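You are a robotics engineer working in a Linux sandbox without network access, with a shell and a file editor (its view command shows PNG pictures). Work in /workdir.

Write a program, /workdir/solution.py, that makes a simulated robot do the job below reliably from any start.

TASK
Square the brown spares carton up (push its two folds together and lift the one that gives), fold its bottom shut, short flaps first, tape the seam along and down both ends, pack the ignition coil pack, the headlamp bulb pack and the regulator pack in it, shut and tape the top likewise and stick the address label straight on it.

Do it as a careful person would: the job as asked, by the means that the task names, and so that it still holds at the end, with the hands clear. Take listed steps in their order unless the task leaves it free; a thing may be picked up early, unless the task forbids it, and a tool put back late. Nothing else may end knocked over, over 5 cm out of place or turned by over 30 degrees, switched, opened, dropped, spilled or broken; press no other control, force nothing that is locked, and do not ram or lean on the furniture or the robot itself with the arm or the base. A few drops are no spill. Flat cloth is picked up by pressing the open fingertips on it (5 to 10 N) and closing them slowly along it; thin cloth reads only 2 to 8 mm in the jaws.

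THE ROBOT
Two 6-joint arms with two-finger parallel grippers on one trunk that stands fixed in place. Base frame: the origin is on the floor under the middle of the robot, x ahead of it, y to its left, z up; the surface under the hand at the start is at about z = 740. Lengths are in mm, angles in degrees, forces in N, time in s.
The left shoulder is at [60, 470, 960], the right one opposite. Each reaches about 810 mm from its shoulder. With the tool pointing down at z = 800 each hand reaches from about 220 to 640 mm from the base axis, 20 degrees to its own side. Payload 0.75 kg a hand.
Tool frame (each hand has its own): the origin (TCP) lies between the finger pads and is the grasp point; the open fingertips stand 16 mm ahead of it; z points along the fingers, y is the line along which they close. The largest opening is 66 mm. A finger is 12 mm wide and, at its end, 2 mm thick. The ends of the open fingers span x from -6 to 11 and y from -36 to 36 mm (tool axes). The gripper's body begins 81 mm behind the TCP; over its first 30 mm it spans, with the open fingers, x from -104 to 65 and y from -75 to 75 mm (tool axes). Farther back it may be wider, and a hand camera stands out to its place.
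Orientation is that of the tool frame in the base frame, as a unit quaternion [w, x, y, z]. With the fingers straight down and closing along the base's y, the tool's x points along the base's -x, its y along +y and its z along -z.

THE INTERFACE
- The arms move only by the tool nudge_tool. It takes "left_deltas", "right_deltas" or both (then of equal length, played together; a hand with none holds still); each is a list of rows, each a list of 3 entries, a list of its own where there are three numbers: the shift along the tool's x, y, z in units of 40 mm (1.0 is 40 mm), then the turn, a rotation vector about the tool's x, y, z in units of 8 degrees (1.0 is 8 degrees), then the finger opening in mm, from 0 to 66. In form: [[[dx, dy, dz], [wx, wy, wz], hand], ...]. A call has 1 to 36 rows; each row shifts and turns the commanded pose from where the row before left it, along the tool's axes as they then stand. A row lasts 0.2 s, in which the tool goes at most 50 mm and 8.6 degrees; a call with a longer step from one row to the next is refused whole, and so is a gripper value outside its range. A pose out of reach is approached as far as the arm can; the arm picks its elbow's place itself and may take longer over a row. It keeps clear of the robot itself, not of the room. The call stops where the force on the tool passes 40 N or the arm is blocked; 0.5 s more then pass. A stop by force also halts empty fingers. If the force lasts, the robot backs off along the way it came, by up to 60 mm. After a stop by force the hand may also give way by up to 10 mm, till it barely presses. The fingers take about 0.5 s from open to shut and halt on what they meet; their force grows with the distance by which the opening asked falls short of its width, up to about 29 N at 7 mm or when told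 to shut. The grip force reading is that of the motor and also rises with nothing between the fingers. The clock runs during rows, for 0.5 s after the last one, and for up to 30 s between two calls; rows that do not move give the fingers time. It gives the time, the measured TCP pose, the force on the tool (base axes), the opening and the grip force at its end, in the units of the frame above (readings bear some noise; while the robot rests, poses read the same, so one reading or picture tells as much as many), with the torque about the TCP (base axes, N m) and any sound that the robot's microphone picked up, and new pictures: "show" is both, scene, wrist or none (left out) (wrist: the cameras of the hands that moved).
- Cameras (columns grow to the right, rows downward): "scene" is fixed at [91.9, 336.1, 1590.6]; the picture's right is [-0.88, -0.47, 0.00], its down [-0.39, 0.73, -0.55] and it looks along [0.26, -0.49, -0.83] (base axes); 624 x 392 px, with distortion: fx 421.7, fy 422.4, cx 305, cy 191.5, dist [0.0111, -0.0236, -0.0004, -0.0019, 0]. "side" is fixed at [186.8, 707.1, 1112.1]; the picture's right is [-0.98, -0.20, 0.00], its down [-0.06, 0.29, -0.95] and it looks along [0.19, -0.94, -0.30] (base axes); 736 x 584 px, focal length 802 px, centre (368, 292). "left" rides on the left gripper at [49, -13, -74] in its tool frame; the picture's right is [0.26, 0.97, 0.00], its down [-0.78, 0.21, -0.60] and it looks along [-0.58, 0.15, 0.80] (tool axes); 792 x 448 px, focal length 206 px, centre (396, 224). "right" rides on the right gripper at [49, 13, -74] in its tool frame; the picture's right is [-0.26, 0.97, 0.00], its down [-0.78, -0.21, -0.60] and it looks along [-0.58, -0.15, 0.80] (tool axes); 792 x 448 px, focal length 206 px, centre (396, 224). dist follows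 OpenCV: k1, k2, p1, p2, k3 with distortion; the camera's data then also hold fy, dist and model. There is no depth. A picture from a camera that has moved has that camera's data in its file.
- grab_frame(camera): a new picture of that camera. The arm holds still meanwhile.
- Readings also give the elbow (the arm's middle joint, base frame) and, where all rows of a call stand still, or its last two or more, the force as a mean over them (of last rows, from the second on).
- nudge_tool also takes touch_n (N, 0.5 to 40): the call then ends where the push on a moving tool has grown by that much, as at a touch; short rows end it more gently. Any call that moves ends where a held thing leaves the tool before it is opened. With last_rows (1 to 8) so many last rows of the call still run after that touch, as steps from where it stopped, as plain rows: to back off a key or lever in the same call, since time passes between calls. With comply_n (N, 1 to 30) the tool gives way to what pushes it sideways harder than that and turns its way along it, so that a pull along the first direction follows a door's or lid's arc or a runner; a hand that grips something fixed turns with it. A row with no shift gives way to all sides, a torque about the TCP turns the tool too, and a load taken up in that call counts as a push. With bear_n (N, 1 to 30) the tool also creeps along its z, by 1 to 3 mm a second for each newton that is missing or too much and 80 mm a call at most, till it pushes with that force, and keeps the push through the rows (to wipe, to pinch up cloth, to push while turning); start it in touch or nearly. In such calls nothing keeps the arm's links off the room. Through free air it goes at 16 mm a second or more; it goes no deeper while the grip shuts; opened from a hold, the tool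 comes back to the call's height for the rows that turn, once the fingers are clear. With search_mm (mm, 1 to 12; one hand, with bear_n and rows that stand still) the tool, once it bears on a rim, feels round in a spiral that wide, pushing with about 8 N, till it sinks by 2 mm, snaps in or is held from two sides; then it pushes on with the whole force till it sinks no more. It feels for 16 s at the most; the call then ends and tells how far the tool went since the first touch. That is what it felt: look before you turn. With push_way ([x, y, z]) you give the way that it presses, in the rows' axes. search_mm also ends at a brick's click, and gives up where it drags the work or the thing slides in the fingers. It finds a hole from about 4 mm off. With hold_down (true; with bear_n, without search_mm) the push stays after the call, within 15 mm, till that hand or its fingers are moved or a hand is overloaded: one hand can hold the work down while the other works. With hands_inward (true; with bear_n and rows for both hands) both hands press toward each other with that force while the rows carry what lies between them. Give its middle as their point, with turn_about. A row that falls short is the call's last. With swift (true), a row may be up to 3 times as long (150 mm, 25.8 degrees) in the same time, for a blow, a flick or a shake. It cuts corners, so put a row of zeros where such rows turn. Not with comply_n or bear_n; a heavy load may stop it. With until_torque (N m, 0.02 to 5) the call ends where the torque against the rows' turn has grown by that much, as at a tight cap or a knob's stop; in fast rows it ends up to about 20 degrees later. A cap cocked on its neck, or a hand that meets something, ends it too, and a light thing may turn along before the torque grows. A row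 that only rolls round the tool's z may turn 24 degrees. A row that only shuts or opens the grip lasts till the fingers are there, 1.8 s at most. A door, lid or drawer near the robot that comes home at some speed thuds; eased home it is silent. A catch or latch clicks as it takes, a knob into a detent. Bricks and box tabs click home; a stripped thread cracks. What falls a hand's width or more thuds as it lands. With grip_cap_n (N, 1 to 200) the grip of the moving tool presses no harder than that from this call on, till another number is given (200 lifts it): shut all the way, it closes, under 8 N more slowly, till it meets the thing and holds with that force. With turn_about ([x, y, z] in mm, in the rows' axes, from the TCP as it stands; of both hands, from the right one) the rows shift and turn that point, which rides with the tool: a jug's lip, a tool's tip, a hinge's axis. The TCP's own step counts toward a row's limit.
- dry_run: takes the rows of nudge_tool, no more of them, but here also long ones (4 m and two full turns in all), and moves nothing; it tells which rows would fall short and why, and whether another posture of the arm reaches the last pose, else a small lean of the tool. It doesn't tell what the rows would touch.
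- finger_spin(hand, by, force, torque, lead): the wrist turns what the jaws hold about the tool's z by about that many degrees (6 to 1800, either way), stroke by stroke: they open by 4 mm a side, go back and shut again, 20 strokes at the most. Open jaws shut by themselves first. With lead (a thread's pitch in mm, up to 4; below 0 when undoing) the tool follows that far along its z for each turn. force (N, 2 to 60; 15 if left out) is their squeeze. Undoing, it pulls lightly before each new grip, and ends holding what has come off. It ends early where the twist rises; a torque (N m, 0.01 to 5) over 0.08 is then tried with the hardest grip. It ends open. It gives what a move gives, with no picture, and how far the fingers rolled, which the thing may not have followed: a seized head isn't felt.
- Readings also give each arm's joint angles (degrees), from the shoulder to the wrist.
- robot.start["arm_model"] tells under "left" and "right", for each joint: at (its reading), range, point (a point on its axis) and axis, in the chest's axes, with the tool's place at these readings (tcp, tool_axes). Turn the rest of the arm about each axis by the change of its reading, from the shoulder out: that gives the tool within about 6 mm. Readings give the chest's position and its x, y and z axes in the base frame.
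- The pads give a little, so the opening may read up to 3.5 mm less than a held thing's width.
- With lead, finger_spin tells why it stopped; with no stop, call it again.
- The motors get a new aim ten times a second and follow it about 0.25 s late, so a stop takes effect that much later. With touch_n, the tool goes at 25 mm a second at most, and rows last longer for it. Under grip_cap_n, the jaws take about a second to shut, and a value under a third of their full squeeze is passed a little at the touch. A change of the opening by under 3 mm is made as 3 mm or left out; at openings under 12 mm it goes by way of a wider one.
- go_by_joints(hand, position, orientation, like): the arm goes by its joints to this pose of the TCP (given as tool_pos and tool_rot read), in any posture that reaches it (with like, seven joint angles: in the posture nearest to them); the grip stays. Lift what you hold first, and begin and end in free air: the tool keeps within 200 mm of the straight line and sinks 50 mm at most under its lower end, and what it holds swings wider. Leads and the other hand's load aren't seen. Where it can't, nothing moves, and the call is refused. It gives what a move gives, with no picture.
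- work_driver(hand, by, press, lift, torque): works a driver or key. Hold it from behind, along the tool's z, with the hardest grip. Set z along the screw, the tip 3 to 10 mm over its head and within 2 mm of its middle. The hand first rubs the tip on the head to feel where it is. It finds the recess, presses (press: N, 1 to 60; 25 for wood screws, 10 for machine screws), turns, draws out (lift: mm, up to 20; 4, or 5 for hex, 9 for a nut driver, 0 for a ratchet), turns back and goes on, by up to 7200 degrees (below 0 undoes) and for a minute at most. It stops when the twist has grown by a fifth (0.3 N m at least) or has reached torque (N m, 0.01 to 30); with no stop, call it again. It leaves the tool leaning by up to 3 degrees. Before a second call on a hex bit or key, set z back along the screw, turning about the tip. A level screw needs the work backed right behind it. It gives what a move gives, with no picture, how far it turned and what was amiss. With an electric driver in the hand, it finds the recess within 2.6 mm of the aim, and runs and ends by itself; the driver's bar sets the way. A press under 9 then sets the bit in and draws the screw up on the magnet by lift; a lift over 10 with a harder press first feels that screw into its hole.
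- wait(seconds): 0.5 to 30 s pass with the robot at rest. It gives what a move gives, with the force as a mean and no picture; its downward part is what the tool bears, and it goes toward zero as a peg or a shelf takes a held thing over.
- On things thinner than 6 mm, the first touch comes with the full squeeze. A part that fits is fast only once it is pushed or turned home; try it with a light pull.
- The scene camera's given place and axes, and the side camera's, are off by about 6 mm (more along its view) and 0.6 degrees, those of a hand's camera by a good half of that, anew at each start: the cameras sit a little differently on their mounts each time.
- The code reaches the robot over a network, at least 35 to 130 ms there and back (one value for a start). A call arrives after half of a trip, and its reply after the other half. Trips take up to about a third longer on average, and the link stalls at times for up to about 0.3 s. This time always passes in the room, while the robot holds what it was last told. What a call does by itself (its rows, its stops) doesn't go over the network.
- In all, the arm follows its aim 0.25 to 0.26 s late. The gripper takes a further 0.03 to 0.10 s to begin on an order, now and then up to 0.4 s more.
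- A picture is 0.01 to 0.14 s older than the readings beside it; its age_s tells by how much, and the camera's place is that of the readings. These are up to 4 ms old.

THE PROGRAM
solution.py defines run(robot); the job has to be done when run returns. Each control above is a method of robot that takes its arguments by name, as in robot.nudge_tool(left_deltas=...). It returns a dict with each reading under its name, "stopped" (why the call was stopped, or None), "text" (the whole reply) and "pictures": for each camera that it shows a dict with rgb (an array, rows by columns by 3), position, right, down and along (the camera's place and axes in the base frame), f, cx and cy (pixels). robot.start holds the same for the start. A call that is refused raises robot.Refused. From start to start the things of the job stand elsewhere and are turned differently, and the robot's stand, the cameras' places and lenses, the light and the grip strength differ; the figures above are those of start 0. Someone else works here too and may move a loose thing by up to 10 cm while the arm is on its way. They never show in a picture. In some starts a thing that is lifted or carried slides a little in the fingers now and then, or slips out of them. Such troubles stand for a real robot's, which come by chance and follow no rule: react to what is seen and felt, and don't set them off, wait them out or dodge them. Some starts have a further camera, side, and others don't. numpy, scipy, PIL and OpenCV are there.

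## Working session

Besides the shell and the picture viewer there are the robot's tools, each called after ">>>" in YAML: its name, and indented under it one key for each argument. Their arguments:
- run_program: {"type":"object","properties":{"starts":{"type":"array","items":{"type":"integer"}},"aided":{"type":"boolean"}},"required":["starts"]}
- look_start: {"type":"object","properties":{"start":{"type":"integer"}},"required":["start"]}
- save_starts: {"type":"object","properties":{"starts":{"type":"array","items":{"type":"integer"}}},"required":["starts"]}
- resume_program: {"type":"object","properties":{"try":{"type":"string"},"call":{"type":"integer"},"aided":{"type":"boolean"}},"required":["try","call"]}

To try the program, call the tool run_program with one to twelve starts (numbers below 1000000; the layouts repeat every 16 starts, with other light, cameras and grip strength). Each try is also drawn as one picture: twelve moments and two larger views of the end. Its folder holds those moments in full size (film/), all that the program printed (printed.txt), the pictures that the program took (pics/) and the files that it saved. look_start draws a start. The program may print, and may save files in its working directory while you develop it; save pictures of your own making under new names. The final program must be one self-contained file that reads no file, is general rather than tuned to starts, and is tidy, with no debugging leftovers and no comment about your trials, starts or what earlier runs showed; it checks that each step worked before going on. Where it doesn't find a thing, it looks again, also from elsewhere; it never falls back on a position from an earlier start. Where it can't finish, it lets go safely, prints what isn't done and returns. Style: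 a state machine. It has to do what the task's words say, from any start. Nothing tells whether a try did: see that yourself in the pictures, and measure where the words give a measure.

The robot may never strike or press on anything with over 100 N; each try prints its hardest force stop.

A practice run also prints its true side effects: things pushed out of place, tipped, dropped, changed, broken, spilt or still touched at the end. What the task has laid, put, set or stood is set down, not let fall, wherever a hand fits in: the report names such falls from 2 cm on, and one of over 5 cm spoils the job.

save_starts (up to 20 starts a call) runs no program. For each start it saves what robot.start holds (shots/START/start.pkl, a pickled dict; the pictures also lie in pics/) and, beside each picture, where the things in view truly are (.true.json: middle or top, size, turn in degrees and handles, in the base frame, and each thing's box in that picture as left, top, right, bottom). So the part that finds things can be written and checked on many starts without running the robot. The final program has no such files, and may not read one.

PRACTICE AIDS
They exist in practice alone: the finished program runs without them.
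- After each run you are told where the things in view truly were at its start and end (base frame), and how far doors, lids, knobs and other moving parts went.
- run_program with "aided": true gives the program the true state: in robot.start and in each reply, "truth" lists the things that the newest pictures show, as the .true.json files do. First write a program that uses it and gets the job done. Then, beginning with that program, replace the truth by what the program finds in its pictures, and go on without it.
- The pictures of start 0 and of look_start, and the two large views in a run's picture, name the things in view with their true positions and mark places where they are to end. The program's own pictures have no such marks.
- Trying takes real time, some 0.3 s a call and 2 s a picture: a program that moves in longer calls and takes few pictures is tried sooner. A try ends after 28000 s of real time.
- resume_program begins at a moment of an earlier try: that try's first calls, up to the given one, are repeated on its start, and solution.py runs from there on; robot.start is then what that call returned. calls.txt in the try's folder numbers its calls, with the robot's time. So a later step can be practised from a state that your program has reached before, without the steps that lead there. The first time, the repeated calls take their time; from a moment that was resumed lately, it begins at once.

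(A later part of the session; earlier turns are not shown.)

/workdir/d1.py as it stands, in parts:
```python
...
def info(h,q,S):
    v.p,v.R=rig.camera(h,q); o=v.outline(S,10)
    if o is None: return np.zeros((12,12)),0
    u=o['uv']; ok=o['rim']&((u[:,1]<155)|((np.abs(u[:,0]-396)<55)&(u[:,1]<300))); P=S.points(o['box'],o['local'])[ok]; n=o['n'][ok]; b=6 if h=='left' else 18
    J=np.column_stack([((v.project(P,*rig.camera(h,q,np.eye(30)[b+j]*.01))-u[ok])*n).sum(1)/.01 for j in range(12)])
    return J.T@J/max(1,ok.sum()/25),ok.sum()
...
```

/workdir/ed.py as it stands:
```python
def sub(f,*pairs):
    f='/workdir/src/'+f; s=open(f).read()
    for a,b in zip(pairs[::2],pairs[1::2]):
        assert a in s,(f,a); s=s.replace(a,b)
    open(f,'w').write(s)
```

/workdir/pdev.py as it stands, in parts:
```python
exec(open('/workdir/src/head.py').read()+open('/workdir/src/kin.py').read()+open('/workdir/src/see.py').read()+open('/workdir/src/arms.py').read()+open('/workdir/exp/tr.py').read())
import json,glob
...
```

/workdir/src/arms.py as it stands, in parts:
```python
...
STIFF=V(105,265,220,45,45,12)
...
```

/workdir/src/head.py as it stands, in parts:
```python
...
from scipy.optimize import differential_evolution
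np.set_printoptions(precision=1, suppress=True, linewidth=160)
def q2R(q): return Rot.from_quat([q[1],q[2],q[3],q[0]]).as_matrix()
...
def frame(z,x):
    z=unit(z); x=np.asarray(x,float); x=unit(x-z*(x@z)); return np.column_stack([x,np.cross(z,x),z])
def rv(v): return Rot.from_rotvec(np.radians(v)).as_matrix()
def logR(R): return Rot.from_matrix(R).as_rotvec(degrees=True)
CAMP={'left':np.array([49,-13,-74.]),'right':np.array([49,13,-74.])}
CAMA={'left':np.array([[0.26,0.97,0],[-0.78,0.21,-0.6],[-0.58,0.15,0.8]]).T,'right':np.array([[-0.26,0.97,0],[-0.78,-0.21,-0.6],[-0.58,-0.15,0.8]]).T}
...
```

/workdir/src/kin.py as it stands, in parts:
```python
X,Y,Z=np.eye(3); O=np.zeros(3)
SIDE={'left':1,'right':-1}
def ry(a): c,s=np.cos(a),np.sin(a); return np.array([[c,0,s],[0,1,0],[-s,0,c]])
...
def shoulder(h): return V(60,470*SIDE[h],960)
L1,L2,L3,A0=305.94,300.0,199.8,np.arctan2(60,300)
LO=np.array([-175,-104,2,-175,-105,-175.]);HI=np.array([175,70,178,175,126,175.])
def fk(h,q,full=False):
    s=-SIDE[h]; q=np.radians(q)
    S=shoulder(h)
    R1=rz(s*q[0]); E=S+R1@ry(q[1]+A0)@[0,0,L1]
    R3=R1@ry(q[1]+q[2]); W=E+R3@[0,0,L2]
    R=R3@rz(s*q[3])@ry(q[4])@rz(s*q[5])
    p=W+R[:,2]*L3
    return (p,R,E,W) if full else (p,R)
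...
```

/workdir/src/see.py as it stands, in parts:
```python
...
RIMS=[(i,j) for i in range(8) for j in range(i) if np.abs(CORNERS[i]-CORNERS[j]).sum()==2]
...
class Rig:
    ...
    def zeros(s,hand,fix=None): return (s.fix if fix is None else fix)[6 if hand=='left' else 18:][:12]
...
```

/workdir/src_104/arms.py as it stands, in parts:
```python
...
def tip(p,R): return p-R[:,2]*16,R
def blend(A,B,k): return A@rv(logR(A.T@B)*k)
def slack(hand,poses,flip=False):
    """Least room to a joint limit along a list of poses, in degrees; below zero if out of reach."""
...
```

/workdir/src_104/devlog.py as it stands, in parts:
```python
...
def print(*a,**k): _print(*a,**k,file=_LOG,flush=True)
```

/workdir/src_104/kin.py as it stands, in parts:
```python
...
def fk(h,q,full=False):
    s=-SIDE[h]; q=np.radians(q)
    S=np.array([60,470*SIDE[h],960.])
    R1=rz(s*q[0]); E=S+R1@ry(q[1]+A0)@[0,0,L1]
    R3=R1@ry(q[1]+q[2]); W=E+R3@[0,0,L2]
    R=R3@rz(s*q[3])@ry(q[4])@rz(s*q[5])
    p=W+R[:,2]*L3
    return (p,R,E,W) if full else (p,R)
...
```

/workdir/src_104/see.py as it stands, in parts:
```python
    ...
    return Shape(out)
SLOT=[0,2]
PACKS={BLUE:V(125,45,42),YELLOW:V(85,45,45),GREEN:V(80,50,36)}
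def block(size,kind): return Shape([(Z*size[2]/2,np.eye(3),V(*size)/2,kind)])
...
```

```bash
cd /workdir && cat src/j6.py src/j7.py src/j9.py
```

```text
AHEAD={BLUE:18,YELLOW:0,GREEN:0}; SLOTS=((-31,747),(25,747),(-3,792))
TABLE_TOP=Shape([(V(500,0,TABLE-20),np.eye(3),V(600,1200,20),GREY)])
class Pack:
    """A pack as it lies: x holds its middle's x and y, its yaw, its middle's height, its pitch and its roll."""
    def __init__(s,kind,size,x): s.kind,s.size,s.x=kind,size,x
    def at(s,x): return Pack(s.kind,s.size,x)
    def resting(s,x,level): return s.at(V(*x[:3],level+s.size[2]/2,0,0))
    def reversed(s): return s.at(s.x*[1,1,1,1,-1,-1]+[0,0,180,0,0,0])
    def pose(s): return s.x[[0,1,3]],turn(Z,s.x[2])@turn(Y,s.x[4])@turn(X,s.x[5])
    def shape(s): return Shape([(*s.pose(),s.size/2,s.kind)])
    def stowing_hold(s): return V(20,AHEAD[s.kind],13)
    def grasp(s,hold,up=0,push=None):
        """Waypoint of a hand; hold is its tilt and how far ahead of the middle and how deep its fingertips are."""
        c,R=s.pose(); return tip(c+R@V(hold[1],0,s.size[2]/2-hold[2]+up),R@tilted(X,hold[0]))+(None,push)
    def in_hand(s,hold):
        """The held pack in the tool frame."""
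        G=tilted(X,hold[0]).T; return block(s.size,s.kind).placed(Z*16-G@V(hold[1],0,s.size[2]-hold[2]),G)
    def room(s,hand,hold,things):
        """The least of the joints' slack and the hand's clearance on the way down to the pack."""
        poses=[s.grasp(hold,up) for up in(60,30,0)]; room=min(slack(hand,poses),spare_reach(hand,*poses[0][:2])-4)
        return room if room<5 else min(room,clearance(things,[w[:2]+(s.size[1]+10,) for w in poses]))
def tumbled_pack(views,kind,near):
    """Search all the ways in which a pack could lie near a place for the one that best covers its colour."""
    gains=[]
    for view in views:
        own=view.material(kind); hidden=np.max([view.dark]+[view.colour(k) for k in PACKS if k!=kind],0)
        gain=own-.5*(1-own)*(1-hidden); gains.append(cv2.resize(gain,None,fx=.5,fy=.5,interpolation=cv2.INTER_AREA)/(own.sum()/4+100))
    def misfit(x,size):
        c,R=Pack(kind,size,x).pose(); corners=c+CORNERS*size/2@R.T; total=abs(corners[:,2].min()-TABLE-5)/400
        for view,gain in zip(views,gains):
            mask=cv2.fillConvexPoly(np.zeros(gain.shape,np.uint8),cv2.convexHull(np.int32(view.project(corners)*8-8)),1,8,4)
            total-=gain[mask>0].sum()
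        return total
    bounds=[(near[0]-50,near[0]+50),(near[1]-50,near[1]+50),(-100,100),(TABLE+15,TABLE+85),(-50,50),(-45,45)]
    found=[(differential_evolution(misfit,bounds,(size,),maxiter=50,popsize=10,seed=0,polish=False),size) for size in(PACKS[kind],PACKS[kind][[0,2,1]])]
    best,size=min(found,key=lambda f:f[0].fun); return Pack(kind,size,best.x)
class Packing:
    """Putting the packs into the carton."""
    def level(s,x): return TABLE+9*(BOARD(s.places['board']).distance(V(x[0],x[1],TABLE+1)[None])<0)
    def around(s,pack):
        """What stands round a pack."""
        things=STAND+TABLE_TOP+upright(FEEDER,TABLE)(s.places['label'])+THINGS['label'](s.places['label'])+upright(block((227,157,178),CARD),TABLE)(s.places['box'])
        return sum((other.shape() for other in s.unpacked if other.kind!=pack.kind),things+THINGS['gun'](s.places['gun']))
    def grasps(s,hand,pack,holds):
        """Room, pack and hold of each way in which the hand could take the pack, the roomiest first."""
        things=s.around(pack); ways=[(way.room(hand,hold,things),way,hold) for hold in holds for way in(pack,pack.reversed())]
        return sorted((way for way in ways if way[0]>4),key=lambda way:-way[0])
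    def relay(s,hand,pack):
        """The hand's best grasp and the place to which it can bring the pack for the right hand to stow."""
        things=s.around(pack); board=BOARD(s.places['board']); plans=[]
        first=(s.grasps(hand,pack,[V(tilt,0,20) for tilt in(15,25,35)]) or s.grasps(hand,pack,[V(tilt,ahead,14) for tilt in range(-15,46,10) for ahead in(0,-18,18)]))[:6]
        for y in(V(a,b,yaw) for a in range(290,500,20) for b in range(-130,171,20) for yaw in range(-160,180,20) if first):
            z=s.level(y); goal=pack.resting(y,z); hold=pack.stowing_hold()
            if spare_reach('right',*goal.grasp(hold,60)[:2])<8: continue
            outline=goal.shape().edges(); middle=upright(block((50,pack.size[1],1),pack.kind),TABLE)(y).corners(); outline[:,2]=np.maximum(outline[:,2],TABLE+20)
            if outline[:,0].min()<265 or (board.distance(outline*[1,1,0]+Z*TABLE)<6 if z==TABLE else any(s.level(p)==TABLE for p in middle)): continue
            room=min(things.distance(outline)-4,goal.room('right',hold,things),15)
            if room>4: plans+=[(min(room,g[0]+4,way.room(hand,g[2],things))-norm(y[:2]-pack.x[:2])/200,*g[1:],way) for g in first for way in(goal,goal.reversed())]
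        best=max(plans,key=lambda plan:plan[0],default=(0,))
        if best[0]>1.5: print('relay',hand,round(best[0]),I(best[1].x),best[2],I(best[3].x)); return best[1:]
    def pick(s,hand,pack,hold):
        """Look again from above, then take the pack and lift it; false if it has been moved."""
        A=s.arms; other='left' if hand=='right' else 'right'; s.unpacked=[pack]+[p for p in s.unpacked if p.kind!=pack.kind]
        A.play({hand:A.over(hand,*pack.grasp(hold,60)[:2],940,min(66,pack.size[1]+16)),other:A.over(other,*fk(other,PARKS[0]),940)})
        flat=not pack.x[4:].any(); moved=(lambda x:pack.resting(x,s.level(x))) if flat else pack.at
        x=s.locate('pack',lambda x:moved(x).shape(),[pack.x[:3] if flat else pack.x],(8,8,6) if flat else(8,8,6,4,4,4),('scene',hand),pack.pose()[0],940)
        s.unpacked[0]=seen=moved(x); s.tell('k0',('scene',hand))
        if norm(seen.x[:2]-pack.x[:2])>12 or abs(seen.x[2]-pack.x[2])>10: return False
        A.approach(**{hand:[seen.grasp(hold,up) for up in(40,hold[2]+8,5,0)]}); A.grip(hand,0,12); s.tell()
        if abs(A.opening(hand)+1.5-pack.size[1])>4.5: raise Trouble('the pack is not in the fingers')
        A.carry(hand,1.2,pack.in_hand(hold).corners()); A.shift(hand,Z*60,15); return True
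    def find_held(s,hand,pack,hold):
        """How the pack now sits in the fingers."""
        view=s.view(hand); pose=s.arms.pose(hand)
        fits=[fit([view],lambda x:pack.in_hand(x).placed(*pose),hold+d,(6,6,4),(10,7,4,3)) for d in(O,X*8,-X*8,Y*8,-Y*8,-Z*6)]
        seen,_,share=fits[0] if fits[0][2]>.48 else max(fits,key=lambda f:f[2])
        print('   held',s.robot.n,np.round(seen,1),round(share,2))
        return seen if share>.3 else hold
    def set_down(s,hand,goal,hold):
        A=s.arms; A.path(hand,[goal.grasp(hold,5),goal.grasp(hold,-1,-Z*3)],4,free=()); s.tell('k2',('scene',hand))
        A.carry(hand); A.grip(hand,goal.size[1]+9,200,2)
    def pack(s):
        """Take the next pack: the flattest one last, and with the right hand if it can; else a hand passes one on."""
        if not s.unpacked: s.tick('packing'); return 'spread'
        order=sorted(s.unpacked,key=lambda pack:(pack.x[3]<TABLE+40,pack.kind))
        for pack in order:
            if (pack.kind!=GREEN or len(order)==1) and (ways:=s.grasps('right',pack,[pack.stowing_hold()])): return 'stow' if s.pick('right',*ways[0][1:]) else 'pack'
            for hand in SIDE:
                if plan:=s.relay(hand,pack): return s.pass_on(hand,*plan)
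        raise Trouble('no hand can get at a pack')
    def pass_on(s,hand,pack,hold,goal):
        A=s.arms
        if s.pick(hand,pack,hold):
            A.play({hand:A.over(hand,*goal.grasp(hold,25)[:2],max([TABLE+54]+[p.shape().corners()[:,2].max() for p in s.unpacked[1:]])+14)}); hold=s.find_held(hand,pack,hold); s.set_down(hand,goal,hold)
            A.path(hand,[goal.grasp(hold,60,O)],15); s.unpacked[0]=goal
        return 'pack'
    def over_carton(s,rim,pack,along,hold,level):
        """Waypoint of the right hand, more upright than it will set the pack down, so that its camera passes the flap."""
        return pack.resting(V(*rim.at(max(along,-15),17-AHEAD[pack.kind],0)[:2],rim.yaw+90),level).grasp(hold-X*8,0,O)
    def in_carton(s,kind):
        """Whether the right hand, which is over the carton, sees the pack in it."""
        rim=Rim(s.places['box'],s.end); seen=s.view('right').shows(kind,np.array([rim.at(a,b,-40) for a in range(-100,101,5) for b in range(-70,71,5)]))
        print('   inside',round(seen.mean(),3)); return seen.mean()>.02
    def stow(s):
        """Lower the pack into its place in the carton."""
        A=s.arms; h='right'; pack=s.unpacked[0]; along,z=SLOTS[-len(s.unpacked)]; hold=pack.stowing_hold(); rim=Rim(s.places['box'],s.end); old=rim.c
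        entry=lambda level:s.over_carton(rim,pack,along,hold,level)
        A.play({h:A.over(h,*entry(945)[:2],930)}); hold=s.find_held(h,pack,hold); rim=s.find_box(3); s.tell('k1',('scene',h))
        if norm(rim.c-old)>25: return 'stow'
        hold=np.clip(hold,pack.stowing_hold()-(3,10,9),pack.stowing_hold()+(4,7,3)); goal=pack.resting(V(*rim.at(along,23-AHEAD[pack.kind],0)[:2],rim.yaw+90),z)
        A.approach(right=[entry(935),entry(900)]); A.path(h,[entry(870)],15); A.path(h,[entry(z+45)],10,free=()); s.tell('k3',('scene','side'))
        A.path(h,[goal.grasp(hold,20)],8,3,free=()); s.set_down(h,goal,hold)
        A.path(h,[goal.grasp(hold,20,O),entry(z+45),entry(945)],12,3,free=()); s.tell('k4',('scene',h))
        if not s.in_carton(pack.kind): raise Trouble('the pack is not in the carton')
        s.unpacked.pop(0); return 'pack'
    def find_pack(s):
        """After a mishap: find the pack in the carton or on the table, however it lies, and see where the others now are."""
        A=s.arms; pack=s.unpacked[0]; rim=Rim(s.places['box'],s.end)
        A.play({'left':A.over('left',*fk('left',PARKS[0]),940,66),'right':A.over('right',*s.over_carton(rim,pack,0,pack.stowing_hold(),945)[:2],940,66)})
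        if s.in_carton(pack.kind): s.unpacked.pop(0); return 'pack'
        views,near=s.look_round(lambda scene:patch(scene,pack.kind,60,TABLE+35,PACK_AREA),940); pack=tumbled_pack(views,pack.kind,near); others=[]
        for other in s.unpacked[1:]:
            make=lambda x:other.resting(x,s.level(x)).shape()+pack.shape(); x,_,share=fit(views,make,search(views,make,other.x[:3],24,4,24,6),(8,8,6))
            others.append(other.resting(x,s.level(x)) if share>.4 else other)
        x,_,share=fit(views,lambda x:sum((other.shape() for other in others),pack.at(x).shape()),pack.x,(6,6,6,6,6,6),(8,6,4,3))
        print('tumbled',I(pack.x),'>',I(x),pack.size,round(share,2),[I(o.x[:3]) for o in others])
        if share<.35: raise Trouble('the pack is not to be seen')
        flat=pack.resting(x,s.level(x)); s.unpacked=[flat if np.abs(flat.x-x).max()<4 else pack.at(x)]+others; return 'pack'

LABEL_AT=37
def label_pinch(p,yaw,tilt,skew):
    """The left hand's pose with its fingertips at p, one above the other, for a label that points along yaw and that far down."""
    return tip(p,tilted(heading(yaw),90-tilt,-90)@rv(Y*skew))
def at_feeder(x,skew,back=0,up=0): return label_pinch(V(x[0],x[1],TABLE+75+up)-heading(x[2])*(40+back),x[2],20,skew)
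def on_label(rim,along,up,push=0,gap=None):
    """The upright right hand with both fingertips on the label."""
    return tip(rim.at(along,LABEL_AT,3.5+up),tilted(rim.along,0))+(gap,-Z*push)
class Labelling:
    """Sticking the label on."""
    def take_label(s):
        """Pinch the end that overhangs the feeder and peel the label off."""
        A=s.arms; h='left'; x=s.places['label']
        s.skew=min(range(-24,25,6),key=lambda k:abs(k)+100*(not -163<ik(h,*at_feeder(x,k))[3]<0))
        A.play({h:A.over(h,*at_feeder(x,s.skew,50,50),880,24)})
        s.places['label']=seen=s.locate('label',THINGS['label'],[x],(8,8,5),('scene',h),V(x[0],x[1],TABLE+75),900); s.tell('l0',('scene','side',h))
        if norm(seen[:2]-x[:2])>25: return 'take_label'
        at=lambda *w:at_feeder(seen,s.skew,*w)
        A.approach(left=[at(45,15),at(30),at(20),at(0)]); A.grip(h,0,200); s.tell('l2',('side',h))
        A.path(h,[at(0,8),at(15,40)],5,free=()); A.path(h,[at(40,130)],10,free=()); s.tell('l4',('scene','side',h))
        return 'lay_label'
    def lay_label(s):
        """Touch the label's hanging end down, lower the rest about that end, hold it and draw the fingers out."""
        A=s.arms; h='left'; rim=Rim(s.places['box'],s.end); old=rim.c
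        def at(angle,up=0,back=0):
            t=np.radians(angle); return label_pinch(rim.at(57-96*np.cos(t)-back,LABEL_AT,3.5+96*np.sin(t)+up),rim.yaw,np.interp(angle,(5,35),(28,20)),s.skew)
        A.play({h:A.over(h,*at(45,55),905),'right':A.over('right',*vantage('right',rim.c,330),900,44)}); rim=s.find_box(1); s.tell('m0',('scene','side',h,'right'))
        if norm(rim.c-old)>25: return 'lay_label'
        A.approach(left=[at(45,40),at(45,25),at(45,10)])
        A.path(h,[at(a) for a in np.linspace(45,4,16)],4,free=()); s.tell('m3',('side','right'))
        A.play({'right':A.over('right',*on_label(rim,35,30)[:2],870,44)})
        A.path('right',[on_label(rim,35,8),on_label(rim,35,0,8),on_label(rim,35,8),on_label(rim,5,8),on_label(rim,5,0,10)],5,free=())
        A.path(h,[at(4,4)+(10,),at(4,4),at(4,4),at(4,4,15)],3,free=()); A.path(h,[at(4,6,45),at(4,40,90)],5,free=()); s.tell('m7',('side','left'))
        return 'press_label'
    def press_label(s):
        A=s.arms; rim=Rim(s.places['box'],s.end)
        for gap,spots in((54,(-12,-30,-46,10,29,46)),(18,(46,23,0,-23,-46))):
            A.path('right',[on_label(rim,a,*w,gap) for a in spots for w in((8,0),(0,7),(8,0))],8,free=())
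        A.path('right',[on_label(rim,0,80)]); return 'check_label'
    def check_label(s):
        """See that the label lies straight on the lid."""
        A=s.arms; rim=Rim(s.places['box'],s.end); A.play({h:A.over(h,*vantage(h,rim.c,300),900,66) for h in SIDE}); rim=s.find_box(1)
        x=s.locate('label',upright(LABEL,rim.c[2]+3),[V(*rim.at(0,LABEL_AT,0)[:2],rim.yaw)],(8,8,5),('scene',*SIDE),rim.c,900)
        if abs(x[2]-rim.yaw)<8 and norm(x[:2]-rim.at(0,LABEL_AT,0)[:2])<20: s.tick('sticking the label on straight')
        return 'finish'

RETRY={**dict.fromkeys(('square','reopen','upend'),'inspect'),**dict.fromkeys(('take_gun','aim_gun','hold_flaps','tape','tape_on','cut','put_gun'),'find_gun'),
       'place_box':'shift_box','short_flaps':'spread','crease_short':'spread','pack':'find_pack','stow':'find_pack',
       'lay_label':'press_label','press_label':'check_label'}
class Job(Looking,Erecting,Folding,Taping,Turning,Packing,Labelling):
    """The state machine: each state is a method that gives the name of the next one."""
    def __init__(s,robot):
        s.robot=robot; s.rig=Rig(); s.arms=Arms(robot,s.rig); s.state='survey'; s.failures=Counter(); s.places={}; s.unpacked=[]
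        s.eye=s.end=s.failed=s.then=s.gun_rest=s.held=s.skew=None; s.strip_laid=False; s.taped_twice=set()
        s.todo=['squaring the carton','folding the bottom','taping the bottom','packing','folding the top','taping the top','sticking the label on straight']
    def tick(s,part):
        if part in s.todo: s.todo.remove(part)
    def let_go(s):
        """Take all push off and back the hands away; what is being carried stays in the hand."""
        A=s.arms; A.both(*[[A.pose(h)+(None,O)] for h in SIDE],free=())
        for h in SIDE:
            if A.laden(h): continue
            if A.gap[h]==0 and A.opening(h)>1: A.grip(h,min(66,A.opening(h)+20),200)
            p,R=A.goal[h]; back=next((d for d in(100,60,30,15) if slack(h,[(p-R[:,2]*d+Z*5,R)])>0),0); A.path(h,[(p-R[:,2]*back+Z*5,R)],15,free=())
    def lay_down(s,hand):
        """Lower a pack until something bears it, and open the hand."""
        A=s.arms
        for _ in range(30):
            A.shift(hand,-Z*8,8,())
            if A.error(hand)[2]>7: break
        A.carry(hand); A.grip(hand,min(66,A.opening(hand)+12),200,2); A.shift(hand,Z*60,15,())
    def recover(s):
        """Get clear after a step has failed, and choose the state that takes the job up again."""
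        A=s.arms; s.let_go()
        if s.gun_rest and A.laden('right'): return 'put_gun'
        if s.failed=='stow' and A.laden('right'): return 'stow'
        for h in filter(A.laden,SIDE): s.lay_down(h)
        return RETRY.get(s.failed,s.failed)
    def finish(s):
        """Put down what is still held, take the hands clear and tell what is not done."""
        with suppress(Trouble,s.robot.Refused):
            if s.todo: s.let_go()
            if s.gun_rest and s.arms.laden('right'): s.put_gun()
            for h in filter(s.arms.laden,SIDE): s.lay_down(h)
            s.park(1000 if s.todo else 900); s.tell('n',('scene','side'))
        print('Not done: '+', '.join(s.todo) if s.todo else 'The job is done.')
    def step(s):
        try: s.state=getattr(s,s.state)()
        except (Trouble,s.robot.Refused) as trouble:
            print(f'{s.state}: {trouble}'); s.failures[s.state]+=1; s.tell('tr%d'%s.failures.total(),('scene','side','left','right'))
            if s.state!='recover': s.failed=s.state
            s.state='recover' if s.failures[s.state]<4 and s.failures.total()<10 else 'finish'
    def work(s):
        for steps in count():
            if not s.state: break
            if steps>150: s.state='finish'
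            s.step()
def run(robot):
    Job(robot).work()
```

```bash
cd /workdir && cat src/dev.py src/devlog.py exp/tr.py; cat sm.sh lg.sh; cat ed.py
```

```text
import glob,traceback
class Proxy:
    def __init__(s,r): s.r=r; s.start=s.last=r.start; s.n=s.nt=0; s.Refused=r.Refused; s.truth={}; s.pics=0; s.note(r.start)
    def note(s,r):
        for t in r.get('truth') or []: s.truth[t['name'].replace('brown spares ','')]=dict(t,n=s.n)
    def __getattr__(s,name):
        f=getattr(s.r,name)
        def call(**k):
            r=f(**k); s.n+=1; s.note(r)
            if 't' in r: s.last=r; s.nt=s.n
            if name=='grab_frame':
                c=k['camera']; pickle.dump(dict(r['pictures'][c],truth=r.get('truth'),q={h:JOB.arms.raw(h) for h in SIDE}),open(f'p{s.n}_{c}.pkl','wb'))
            else:
                if r['stopped']: print('  STOP',s.n,r['stopped'][:150])
                for l in r['text'].split('\n'):
                    if 'heard' in l or 'out of reach' in l or 'fell short' in l or 'falls short' in l: print('   >>',s.n,l[:160])
            return r
        return call
def _key(r): return (r['t'],*r['left_tool_pos'],*r['right_tool_pos'])
def I(v): return ' '.join(str(int(round(x))) for x in v)
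def _tell(s,name=None,cams=('scene',)):
    r=s.robot; n=r.n
    if not AIDED: return
    for c in cams:
        try: pic=r.grab_frame(camera=c)['pictures'][c]
        except Exception: continue
        if name: cv2.imwrite(name+{'scene':'c','side':'i','right':'r','left':'l'}[c]+'.png',pic['rgb'][:,:,::-1])
    T={k:t for k,t in r.truth.items() if t['n']>n}; A=s.arms
    try: c,B,th=truthbox(T); o=f"c {I(c)} l {np.degrees(np.arctan2(B[1,0],B[0,0])):.0f}/{np.degrees(np.arcsin(B[2,0])):.0f} hz {B[2,2]:.2f} th {th:.0f}"
    except Exception: o='-'
    fl=lambda e:'/'.join(str(round(T[k]['now'])) if (k:=f'carton {w} {e} flap') in T else '-' for w in('front','back','left','right'))
    if 'red tape gun' in T and A.load['right'][0]:
        g=T['red tape gun']; rim=Rim(s.places['box'],s.end); p,R=A.pose('right'); d=unit(V(*g['centre'])-g['handles'][0]); G0=R@gun_in_hand(V(62,0,0,0,0,3) if s.held is None else s.held)[1]
        G=Rot.align_vectors([d,G0[:,1]],[unit(V(93.4,17,0)),Y],weights=[100,1])[0].as_matrix(); ro=V(*g['centre'])+G@V(135,-52,0)-(c+Z*50.5 if o!='-' else rim.c)
        o+=f" ro {I((ro@rim.along,ro@rim.across,ro[2]))} gt {I(logR(G0.T@G))}"
    print('   T',name or '',o,'B',fl('bottom'),'T',fl('top'),'|',*[f"{h[0]} e {I(A.error(h))} f {I(A.felt(h))} g{A.opening(h):.0f}" for h in SIDE])
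def _safe(s,*a):
    try: _tell(s,*a)
    except Exception as e: print('   tell failed',repr(e)[:80])
Job.tell=_safe
_cal=Rig.calibrate
def _calibrate(s,views,places):
    p,sh=_cal(s,views,places); print('   cal',' '.join(f'{n}:{I(x)}' for n,x in p.items()),'|',I([100*a for n,a in sh]),'| q',I(s.fix[6:12]),',',I(s.fix[18:24])); return p,sh
Rig.calibrate=_calibrate
def run(robot):
    global JOB,AIDED
    P=Proxy(robot); JOB=job=Job(P); states={}; AIDED='truth' in robot.start or any('truth' in x for x in [robot.start])
    if robot.start['t']>0:
        best=(40,None,None); print("key",_key(robot.start))
        for f in sorted(glob.glob('/workdir/runs/*/job.pkl'))[::-1]:
            try: d=pickle.load(open(f,'rb'))
            except Exception: continue
            for k in d:
                e=np.abs(np.array(k)-_key(robot.start)).max()
                if e<best[0]-1e-6: best=(e,f,d[k])
        j,a,r,P.n,P.truth,AIDED=pickle.loads(best[2]); job.__dict__.update(j); job.arms.__dict__.update(a); job.rig.__dict__.update(r); P.nt=P.n; print('resumed',best[:2])
        job.arms.__dict__.setdefault('below',{h:O[None] for h in SIDE}); exec(PATCH,globals())
        job.unpacked=[Pack(*k) if isinstance(k,tuple) else Pack(k,PACKS[k],None).resting(job.places[k],job.level(job.places[k])) for k in job.unpacked]
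        if not isinstance(job.gun_rest,tuple): job.gun_rest=None
    step=Job.step; t0=time.time()
    def hooked(s):
        s.arms.now={a:b for a,b in s.arms.now.items() if a not in('pictures','truth')}
        strip=lambda o:{a:[(p.kind,p.size,p.x) for p in b] if a=='unpacked' else b for a,b in o.__dict__.items() if a not in('robot','arms','rig')}
        if P.last is not robot.start: states[_key(P.last)]=pickle.dumps((strip(s),strip(s.arms),strip(s.rig),P.nt,P.truth,AIDED)); pickle.dump(states,open('job.pkl','wb'))
        print(f"== {s.state} call {P.nt} t={P.last['t']:.0f} real={time.time()-t0:.0f}")
        if s.state in UNTIL and P.last is not robot.start: s.state=None; return
        step(s)
    Job.step=hooked
    try: job.work()
    except Exception: print(*[l[:150] for l in traceback.format_exc().split('\n') if l.strip() and not set(l)<=set(' ~^')][-6:],sep='\n'); job.tell('end',('scene','side'))
    print(f"== end call {P.n} t={P.last['t']:.0f} real={time.time()-t0:.0f}")
_LOG=open('log.txt','w') if os.path.basename(os.getcwd())!='workdir' else None
_print=print
def print(*a,**k): _print(*a,**k,file=_LOG,flush=True)
def parts(th):
    c,s=np.cos(th),np.sin(th); d=V(c,s,0); n=V(s,-c,0)
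    W={'front':-75*d-1.75*Y,'back':75*d+1.75*Y,'left':-110*X-1.75*n,'right':110*X+1.75*n}; P={}
    for k,w in W.items():
        P['carton' if k=='front' else f'carton {k} wall']=w; h=50.5 if k in('front','back') else 47
        P[f'carton {k} top flap']=w+Z*h; P[f'carton {k} bottom flap']=w-Z*h
    return P
def truthbox(T):
    """centre, axes (length: to right wall, width: to back wall, height: to top), wall angle"""
    th=[t['now'] if 'back' not in n else 180-t['now'] for n,t in T.items() if n.endswith('wall')]; th=np.radians(th[0] if th else 90)
    P=parts(th); a=[];b=[]
    for n,t in T.items():
        if n in P: a.append(P[n]); b.append(t['pivot'] if 'flap' in n else t['centre'])
    a=np.array(a);b=np.array(b,float); best=None
    for sg in (1,-1):
        aa=a*[1,1,sg]; R,e=Rot.align_vectors(b-b.mean(0),aa-aa.mean(0))[:2]
        if best is None or e<best[0]-1e-6: best=(e,R.as_matrix()*[1,1,sg],b.mean(0)-R.apply(aa.mean(0)))
    return best[2],best[1],np.degrees(th)
def box(A,name=None,quiet=False):
    T={}
    for cam in ('side','scene'): A.pic(cam,name and name+cam[1]); T.update(A.truth)
    A.truth=T; c,R,th=truthbox(T)
    if not quiet: print('BOX',name,c,'l',np.round(R[:,0],2).tolist(),'h',np.round(R[:,2],2).tolist(),'th',round(th,1)); A.tell('flap')
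    return c,R,th
#!/bin/bash
# sm.sh run : summary per start
for d in /workdir/runs/$1_*; do echo "#${d##*/} $(grep '^==' $d/log.txt | awk '{print $2}' | tr '\n' ' ' | sed -E 's/short_flaps crease_short crease_short long_flaps/FOLD/g; s/take_gun aim_gun hold_flaps tape tape_on cut put_gun/TAPE/g; s/survey draw_near square upend place_box/ERECT/; s/swing flip shift_box place_box/TURN/; s/pack/p/g; s/take_label lay_label press_label/LABEL/')"
grep -E '^[a-z_]+: |Error|not done' $d/log.txt | cut -c1-130
[ -n "$2" ] && grep -E 'T t[01567]|snap' $d/log.txt | sed -E 's/.*T (t[0-9]).* ro ([-0-9 ]*) gt .*/\1 \2/; s/ *>> [0-9]* heard: //' | tr '\n' ';' && echo; done
#!/bin/bash
# lg.sh [grep pattern] : log of the last run
d=$(ls -d /workdir/runs/[0-9]* | tail -1); echo $d; grep -E "${1:-.}" $d/log.txt | cut -c1-${2:-170}
def sub(f,*pairs):
    f='/workdir/src/'+f; s=open(f).read()
    for a,b in zip(pairs[::2],pairs[1::2]):
        assert a in s,(f,a); s=s.replace(a,b)
    open(f,'w').write(s)
```

```bash
cd /workdir && cat > pretty.py <<'EOF'
"""AST -> PEP8-like text."""
import ast, io, tokenize, keyword
W=116
P=ast._Precedence
class U(ast._Unparser):
    def bare(s,n):
        if isinstance(n,ast.Tuple) and len(n.elts)>1: s.set_precedence(P.TUPLE,n)
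    def visit_Assign(s,n): s.bare(n.value); super().visit_Assign(n)
    def visit_Return(s,n): n.value and s.bare(n.value); super().visit_Return(n)
    def visit_Call(s,n):
        if len(n.args)==1 and not n.keywords and isinstance(n.args[0],ast.GeneratorExp):
            s.set_precedence(P.ATOM,n.func); s.traverse(n.func); s.traverse(n.args[0])
        else: super().visit_Call(n)
    def visit_BoolOp(s,n):
        op=s.boolops[n.op.__class__.__name__]; pr=s.boolop_precedence[op]
        def one(v): s.set_precedence(P.NOT if isinstance(v,ast.BoolOp) else pr.next(),v); s.traverse(v)
        with s.require_parens(pr,n): s.interleave(lambda:s.write(f' {op} '),one,n.values)
    def visit_Starred(s,n):
        s.write('*'); s.set_precedence(P.ATOM if isinstance(n.value,ast.BinOp) else P.EXPR,n.value); s.traverse(n.value)
def un(n):
    u=U(); u._source=[]
    if isinstance(n,ast.Tuple): u.set_precedence(P.TEST,n)
    u.traverse(n); return ''.join(u._source).strip()
class T:
    def __init__(s,text,sp,kids=None,close=''): s.text,s.sp,s.kids,s.close=text,sp,kids,close
    def flat(s): return s.text+(flat(s.kids)+s.close if s.kids is not None else '')
def flat(seq): return ''.join((' ' if t.sp and i else '')+t.flat() for i,t in enumerate(seq))
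def tree(text):
    stack=[[]]; end=0; f=0
    for t in tokenize.generate_tokens(io.StringIO(text).readline):
        if t.type in(tokenize.NEWLINE,tokenize.ENDMARKER,tokenize.NL): continue
        if t.type==tokenize.FSTRING_START:
            if not f: f0=t.start[1]
            f+=1; continue
        if f:
            if t.type==tokenize.FSTRING_END:
                f-=1
                if not f: stack[-1].append(T(text[f0:t.end[1]],f0>end)); end=t.end[1]
            continue
        sp=t.start[1]>end; end=t.end[1]
        if t.string in'([{' and t.string: g=T(t.string,sp,[]); stack[-1].append(g); stack.append(g.kids)
        elif t.string in')]}' and t.string: stack.pop(); stack[-1][-1].close=t.string
        else: stack[-1].append(T(t.string,sp))
    return stack[0]
def parts(seq):
    pr=[]; comp=False; hush=False
    for i,t in enumerate(seq):
        w=t.text if t.kids is None else ''; nxt=seq[i+1] if i+1<len(seq) else None
        if w=='for': comp=hush=True; pr.append((9,i))
        elif w=='lambda': hush=True
        elif hush and w in('in',':'): hush=False
        elif hush: pass
        elif w=='if': pr.append((9 if comp else 7,i))
        elif w=='else': pr.append((7,i))
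        elif w==',' and nxt: pr.append((8,i+1))
        elif w=='or': pr.append((6,i))
        elif w=='and': pr.append((5,i))
        elif i and t.sp and nxt and nxt.sp:
            k={'<':4,'>':4,'<=':4,'>=':4,'==':4,'|':3.5,'&':3.2,'+':3,'-':3,'*':2,'/':2,'@':2}.get(w)
            if k: pr.append((k,i))
    if not pr: return 0,[seq]
    top=max(k for k,_ in pr); cuts=[0]+[i for k,i in pr if k==top]+[len(seq)]
    return top,[seq[a:b] for a,b in zip(cuts,cuts[1:])]
def lay(seq,col,indent,trail,inside,hang=4):
    text=flat(seq); over=col+len(text)+trail-W
    if over<=0: return 0,[text]
    opts=[(100+over,[text])]
    if inside:
        top,ps=parts(seq)
        if len(ps)>1:
            lines=[]; cost=0; single=False
            for i,p in enumerate(ps):
                tr=trail if i==len(ps)-1 else 0; t=flat(p)
                if single and (top!=9 or i>1) and col+len(lines[-1])+1+len(t)+tr<=W and not(top==7 and p[0].text=='else' and i==len(ps)-1 and 0): lines[-1]+=' '+t; continue
                c,l=lay(p,col,col,tr,True); cost+=c+bool(lines); single=len(l)==1; lines+=l
            out=(cost+(.5 if top<=2 else 0),lines)
            if top>=5: return out
            opts.append(out)
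    for i,g in enumerate(seq):
        if not g.kids: continue
        head=flat(seq[:i])+(' ' if g.sp and i else '')+g.text; tail=g.close+((' ' if seq[i+1].sp else '')+flat(seq[i+1:]) if i+1<len(seq) else '')
        if col+len(head)>W: break
        pen=.45+len(tail)/45+(2 if len(flat(g.kids))<30 else 0)
        c,l=lay(g.kids,col+len(head),col+len(head),trail+len(tail),True); l=list(l); l[-1]+=tail
        opts.append((c+pen+(col+len(head)-indent)/130,[head+l[0]]+[' '*len(head)+x for x in l[1:]]))
        c,l=lay(g.kids,indent+hang,indent+hang,trail+len(tail),True); l=list(l); l[-1]+=tail
        if len(head)>4: opts.append((c+pen+.55,[head]+[' '*(indent+hang-col)+x for x in l]))
    return min(opts,key=lambda o:o[0])
def line(text,ind):
    if ind+len(text)<=W: return [' '*ind+text]
    seq=tree(text); block=text.endswith(':'); opts=[lay(seq,ind,ind,0,False,8 if block else 4)]
    if block and seq[0].text in('if','elif','while'): a,b=1,len(seq)-1
    elif seq[0].text=='return': a,b=1,len(seq)
    else: a,b=max([i+1 for i,t in enumerate(seq) if t.text in('=','+=','-=') and t.sp],default=0),len(seq)
    if a and len(parts(seq[a:b])[1])>1:
        inner=seq[a:b]; c,l=lay(seq[:a]+[T('(',True,inner,')')]+seq[b:],ind,ind,0,False,8 if block else 4); opts.append((c-.2,l))
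    return [' '*ind+l for l in min(opts,key=lambda o:o[0])[1]]
def wrap(text,ind,first,rest):
    import textwrap
    return textwrap.wrap(text,W-3,initial_indent=' '*ind+first,subsequent_indent=' '*ind+rest)
def body(stmts,ind,top=False):
    out=[]; prev=None
    for i,n in enumerate(stmts):
        isdef=isinstance(n,(ast.FunctionDef,ast.ClassDef)); text=n.value.value if isinstance(n,ast.Expr) and isinstance(n.value,ast.Constant) and isinstance(n.value.value,str) else None
        kind='def' if isdef else 'section' if text and text.startswith('##') else 'note' if text and text.startswith('#') else 'doc' if text else 'stmt'
        if prev:
            if 'def' in(kind,prev) or kind=='section': out+=['']*(2 if top else 1)
            elif prev=='section' or kind=='note' and prev!='doc' or top and prev=='doc': out.append('')
        prev=kind; pad=' '*ind
        if kind=='section': out.append(('# ---- '+text[2:].strip()+' ').ljust(W,'-'))
        elif kind=='note': out+=wrap(text[1:].strip(),ind,'# ','# ')
        elif kind=='doc':
            if '\n' in text: out+=(pad+'"""'+text+'"""').split('\n')
            else:
                l=wrap(text,ind,'"""',''); l[-1]+='"""'; out+=l
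        elif isinstance(n,ast.FunctionDef): out+=line(f'def {n.name}({un(n.args)}):',ind)+body(n.body,ind+4)
        elif isinstance(n,ast.ClassDef): out+=line(f'class {n.name}'+('('+', '.join(map(un,n.bases))+')' if n.bases else '')+':',ind)+body(n.body,ind+4)
        elif isinstance(n,ast.If):
            word='if'
            while True:
                t=un(n.test); t=t[1:-1] if isinstance(n.test,ast.NamedExpr) else t
                out+=line(f'{word} {t}:',ind)+body(n.body,ind+4)
                if len(n.orelse)==1 and isinstance(n.orelse[0],ast.If): n=n.orelse[0]; word='elif'; continue
                if n.orelse: out+=[pad+'else:']+body(n.orelse,ind+4)
                break
        elif isinstance(n,ast.For):
            t=un(n.target); t=t[1:-1] if isinstance(n.target,ast.Tuple) else t
            out+=line(f'for {t} in {un(n.iter)}:',ind)+body(n.body,ind+4)
            if n.orelse: out+=[pad+'else:']+body(n.orelse,ind+4)
        elif isinstance(n,ast.While): out+=line(f'while {un(n.test)}:',ind)+body(n.body,ind+4)
        elif isinstance(n,ast.With): out+=line('with '+', '.join(map(un,n.items))+':',ind)+body(n.body,ind+4)
        elif isinstance(n,ast.Try):
            out+=[pad+'try:']+body(n.body,ind+4)
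            for h in n.handlers: out+=line(f'except {un(h.type)}'+(f' as {h.name}' if h.name else '')+':',ind)+body(h.body,ind+4)
            assert not n.orelse and not n.finalbody
        else: out+=line(un(n),ind)
    return out
def pretty(module): return '\n'.join(body(module.body,0,True))+'\n'
EOF
cat > tidy.py <<'EOF'
"""src -> final.py (self-contained, tidy)."""
import ast, sys, builtins, copy
from pretty import pretty
from names import *
def S(t): return ast.Expr(ast.Constant(t))
def strip(n):
    for f in('body','orelse'):
        b=getattr(n,f,None)
        if isinstance(b,list):
            keep=[]
            for x in b:
                c=x.value if isinstance(x,ast.Expr) and isinstance(x.value,ast.Call) else None
                if c and isinstance(c.func,ast.Attribute) and c.func.attr in('tell','set_printoptions'): continue
                if c and isinstance(c.func,ast.Name) and c.func.id=='print' and isinstance(c.args[0],ast.Constant): continue
                if isinstance(x,ast.Assign) and isinstance(x.value,ast.Lambda) and isinstance(x.targets[0],ast.Name):
                    x=ast.FunctionDef(x.targets[0].id,x.value.args,[ast.Return(x.value.body)],[],lineno=0)
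                strip(x); keep.append(x)
            assert keep or not b,ast.unparse(n)
            setattr(n,f,keep)
    for h in getattr(n,'handlers',[]): strip(h)
def ids(n): return {x.id for x in ast.walk(n) if isinstance(x,ast.Name)}|{x.arg for x in ast.walk(n) if isinstance(x,ast.arg)}|{x.name for x in ast.walk(n) if isinstance(x,ast.FunctionDef) and x is not n}
def bound(n): return {x.id for x in ast.walk(n) if isinstance(x,ast.Name) and isinstance(x.ctx,ast.Store)}|{x.arg for x in ast.walk(n) if isinstance(x,ast.arg)}|{x.name for x in ast.walk(n) if isinstance(x,ast.FunctionDef) and x is not n}
def rename(n,m,where):
    have=ids(n); m={a:b for a,b in m.items() if a in have}
    clash=[b for b in m.values() if b in have and b not in m or list(m.values()).count(b)>1]; assert not clash,(where,clash)
    for x in ast.walk(n):
        if isinstance(x,ast.Name): x.id=m.get(x.id,x.id)
        elif isinstance(x,ast.arg): x.arg=m.get(x.arg,x.arg)
        elif isinstance(x,ast.FunctionDef) and x is not n: x.name=m.get(x.name,x.name)
def pairs(t): return dict(w.split('=') for w in t.split())
def function(n,name,file):
    doc,ren=(INFO.pop(name,'').split('|')+[''])[:2]; m={}; local=bound(n)
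    if '.' in name: m[n.args.args[0].arg]='self'
    if file!='see':
        if 'h' in local and 'hand' not in local: m['h']='hand'
        if 'A' in local and '.' in name: m['A']='arms'
    own=pairs(ren); assert set(own)<=local,(name,set(own)-local)
    m.update(own); m.update({a:b for a,b in pairs(GLOBAL).items() if a not in local}); rename(n,m,name); document(n,doc,name)
    for key,note in NOTES.pop(name,{}).items():
        hits=[(b,i) for x in ast.walk(n) for b in(getattr(x,'body',None),) if isinstance(b,list) for i,y in enumerate(b) if ast.unparse(y).replace(' ','').startswith(key.replace(' ',''))]
        assert hits,(name,key); b,i=hits[0]; b.insert(i,S('# '+note))
def document(n,doc,name):
    if doc.strip():
        if ast.get_docstring(n): n.body.pop(0)
        n.body.insert(0,S(doc.strip()))
    if not ast.get_docstring(n) and not name.endswith('__') and '-v' in sys.argv: print('no doc',name)
out=[]
for file,title in FILES.items():
    m=ast.parse(open(f'src/{file}.py').read()); strip(m); out.append(S('## '+title))
    for n in m.body:
        if isinstance(n,ast.FunctionDef): function(n,n.name,file); n.name=pairs(GLOBAL).get(n.name,n.name)
        elif isinstance(n,ast.ClassDef):
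            document(n,INFO.pop(n.name,''),n.name)
            for f in n.body:
                if isinstance(f,ast.FunctionDef): function(f,f'{n.name}.{f.name}',file)
        elif isinstance(n,ast.Assign):
            first=next(x.id for x in ast.walk(n.targets[0]) if isinstance(x,ast.Name)); rename(n,pairs(GLOBAL),first)
            if first in INFO: out.append(S('# '+INFO.pop(first)))
        out.append(n)
assert not INFO and not NOTES,(list(INFO),list(NOTES))
m=ast.Module(out,[]); used={x.id for x in ast.walk(m) if isinstance(x,ast.Name) and isinstance(x.ctx,ast.Load)}|{x.attr for x in ast.walk(m) if isinstance(x,ast.Attribute)}|{x.value for x in ast.walk(m) if isinstance(x,ast.Constant)}
for n in ast.walk(m):
    if isinstance(n,ast.FunctionDef):
        if n.name not in used|{'run'} and not n.name.startswith('__'): print('unused',n.name)
        loads={x.id for x in ast.walk(n) if isinstance(x,ast.Name) and isinstance(x.ctx,ast.Load)}
        if u:=bound(n)-loads-{'_','self'}: print('unused in',n.name,u)
text=HEAD+'\n\n'+pretty(ast.fix_missing_locations(m))
def bare(t):
    t=copy.deepcopy(t)
    for n in ast.walk(t):
        if isinstance(getattr(n,'body',None),list): n.body=[x for x in n.body if not(isinstance(x,ast.Expr) and isinstance(x.value,ast.Constant)) and not isinstance(x,(ast.Import,ast.ImportFrom))]
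    return ast.unparse(t)
assert bare(ast.parse(text))==bare(m)
open('final.py','w').write(text); g={}; exec(compile(text,'final.py','exec'),g); t=ast.parse(text)
for n in t.body:
    for f in([n] if isinstance(n,ast.FunctionDef) else n.body if isinstance(n,ast.ClassDef) else []):
        if isinstance(f,ast.FunctionDef) and (u:=ids(f)-bound(f)-set(g)-set(dir(builtins))-{'trouble'}): print('UNDEFINED',f.name,u)
print('unused globals',[k for k in g if k not in used and not k.startswith('__') and k!='run'])
L=text.split('\n'); print(len(L),'lines, longest',max(map(len,L)))
EOF
cat > names.py <<'EOF'
HEAD='''"""Square a flat carton up, shut and tape its bottom, pack it, shut and tape its top and label it.

The job is a state machine (class Job): every state looks at the thing it works on, acts, checks the result and names
the next state. A failed check raises Trouble, after which the hands get clear and the job is taken up again.

Things are found by fitting box models to the edges in the pictures. A first survey also calibrates the cameras and
the joints' zeros on them. The arms are soft, so forces are applied by commanding past the contact.

Units are mm, degrees and N, in the base frame. Short names: p is a place, R a frame (its axes as columns), q an arm's
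joint angles, and x a model's parameters, beginning with x, y and yaw. A waypoint is (p, R, opening, push).
"""
import copy
from collections import Counter
from contextlib import suppress
from itertools import count

import cv2
import numpy as np
from scipy.optimize import differential_evolution
from scipy.spatial.transform import Rotation
'''
FILES={'kin':'Geometry and kinematics','see':'Seeing','arms':'Moving the arms','j1':'Looking round','j2':'Erecting the carton','j3':'Folding','j4':'Taping',
       'j5':'Turning the carton over','j6':'Packing','j7':'Labelling','j9':'The state machine'}
GLOBAL='''Rot=Rotation V=vec O=ZERO q2R=quaternion_axes rv=rotation logR=rotation_vector CAMP=CAMERA_PLACE CAMA=CAMERA_AXES L1=UPPER_ARM L2=FOREARM L3=HAND_LENGTH
A0=ELBOW_OFFSET LO=JOINT_LOW HI=JOINT_HIGH fk=forward ik=inverse ikn=inverse_near jac=jacobian ry=about_y rz=about_z RIMS=BOX_EDGES STIFF=STIFFNESS'''
INFO={}; NOTES={}
for l in open('/workdir/info.txt').read().split('\n'):
    if l.startswith(' '): k,t=l.strip().split(' # '); NOTES.setdefault(name,{})[k]=t
    elif l: name,t=l.split(':',1); INFO[name]=t.strip()
EOF
python3 - <<'EOF'
from ed import sub
s=open('src/kin.py').read()
import re
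s=re.sub(r"def R2q\(R\):\n.*\n","",s); s=re.sub(r"def look\(.*\n(    .*\n)+","",s); s=re.sub(r"def rx\(a\).*\n","",s)
open('src/kin.py','w').write("X,Y,Z=np.eye(3); O=np.zeros(3)\n"+s)
sub('head.py',"X,Y,Z=np.eye(3); O=np.zeros(3)\n","")
sub('arms.py',"def blend(A,B,k): return A@rv(logR(A.T@B)*k)\n","")
sub('kin.py',"S=np.array([60,470*SIDE[h],960.])\n    R1","S=shoulder(h)\n    R1","S=np.array([60,470*SIDE[h],960.])\n    W","S=shoulder(h)\n    W")
sub('see.py',"SLOT[0]","0","SLOT[1]","2","SLOT=[0,2]\n","")
EOF
grep -l "R2q\|blend(\|look(" *.py exp/tr.py | head; head -5 src/kin.py
```

```text
mock.py
o3.py
o6.py
solution.py
X,Y,Z=np.eye(3); O=np.zeros(3)
SIDE={'left':1,'right':-1}
def ry(a): c,s=np.cos(a),np.sin(a); return np.array([[c,0,s],[0,1,0],[-s,0,c]])
def rz(a): c,s=np.cos(a),np.sin(a); return np.array([[c,-s,0],[s,c,0],[0,0,1]])
def heading(deg): return rz(np.radians(deg))@X
```

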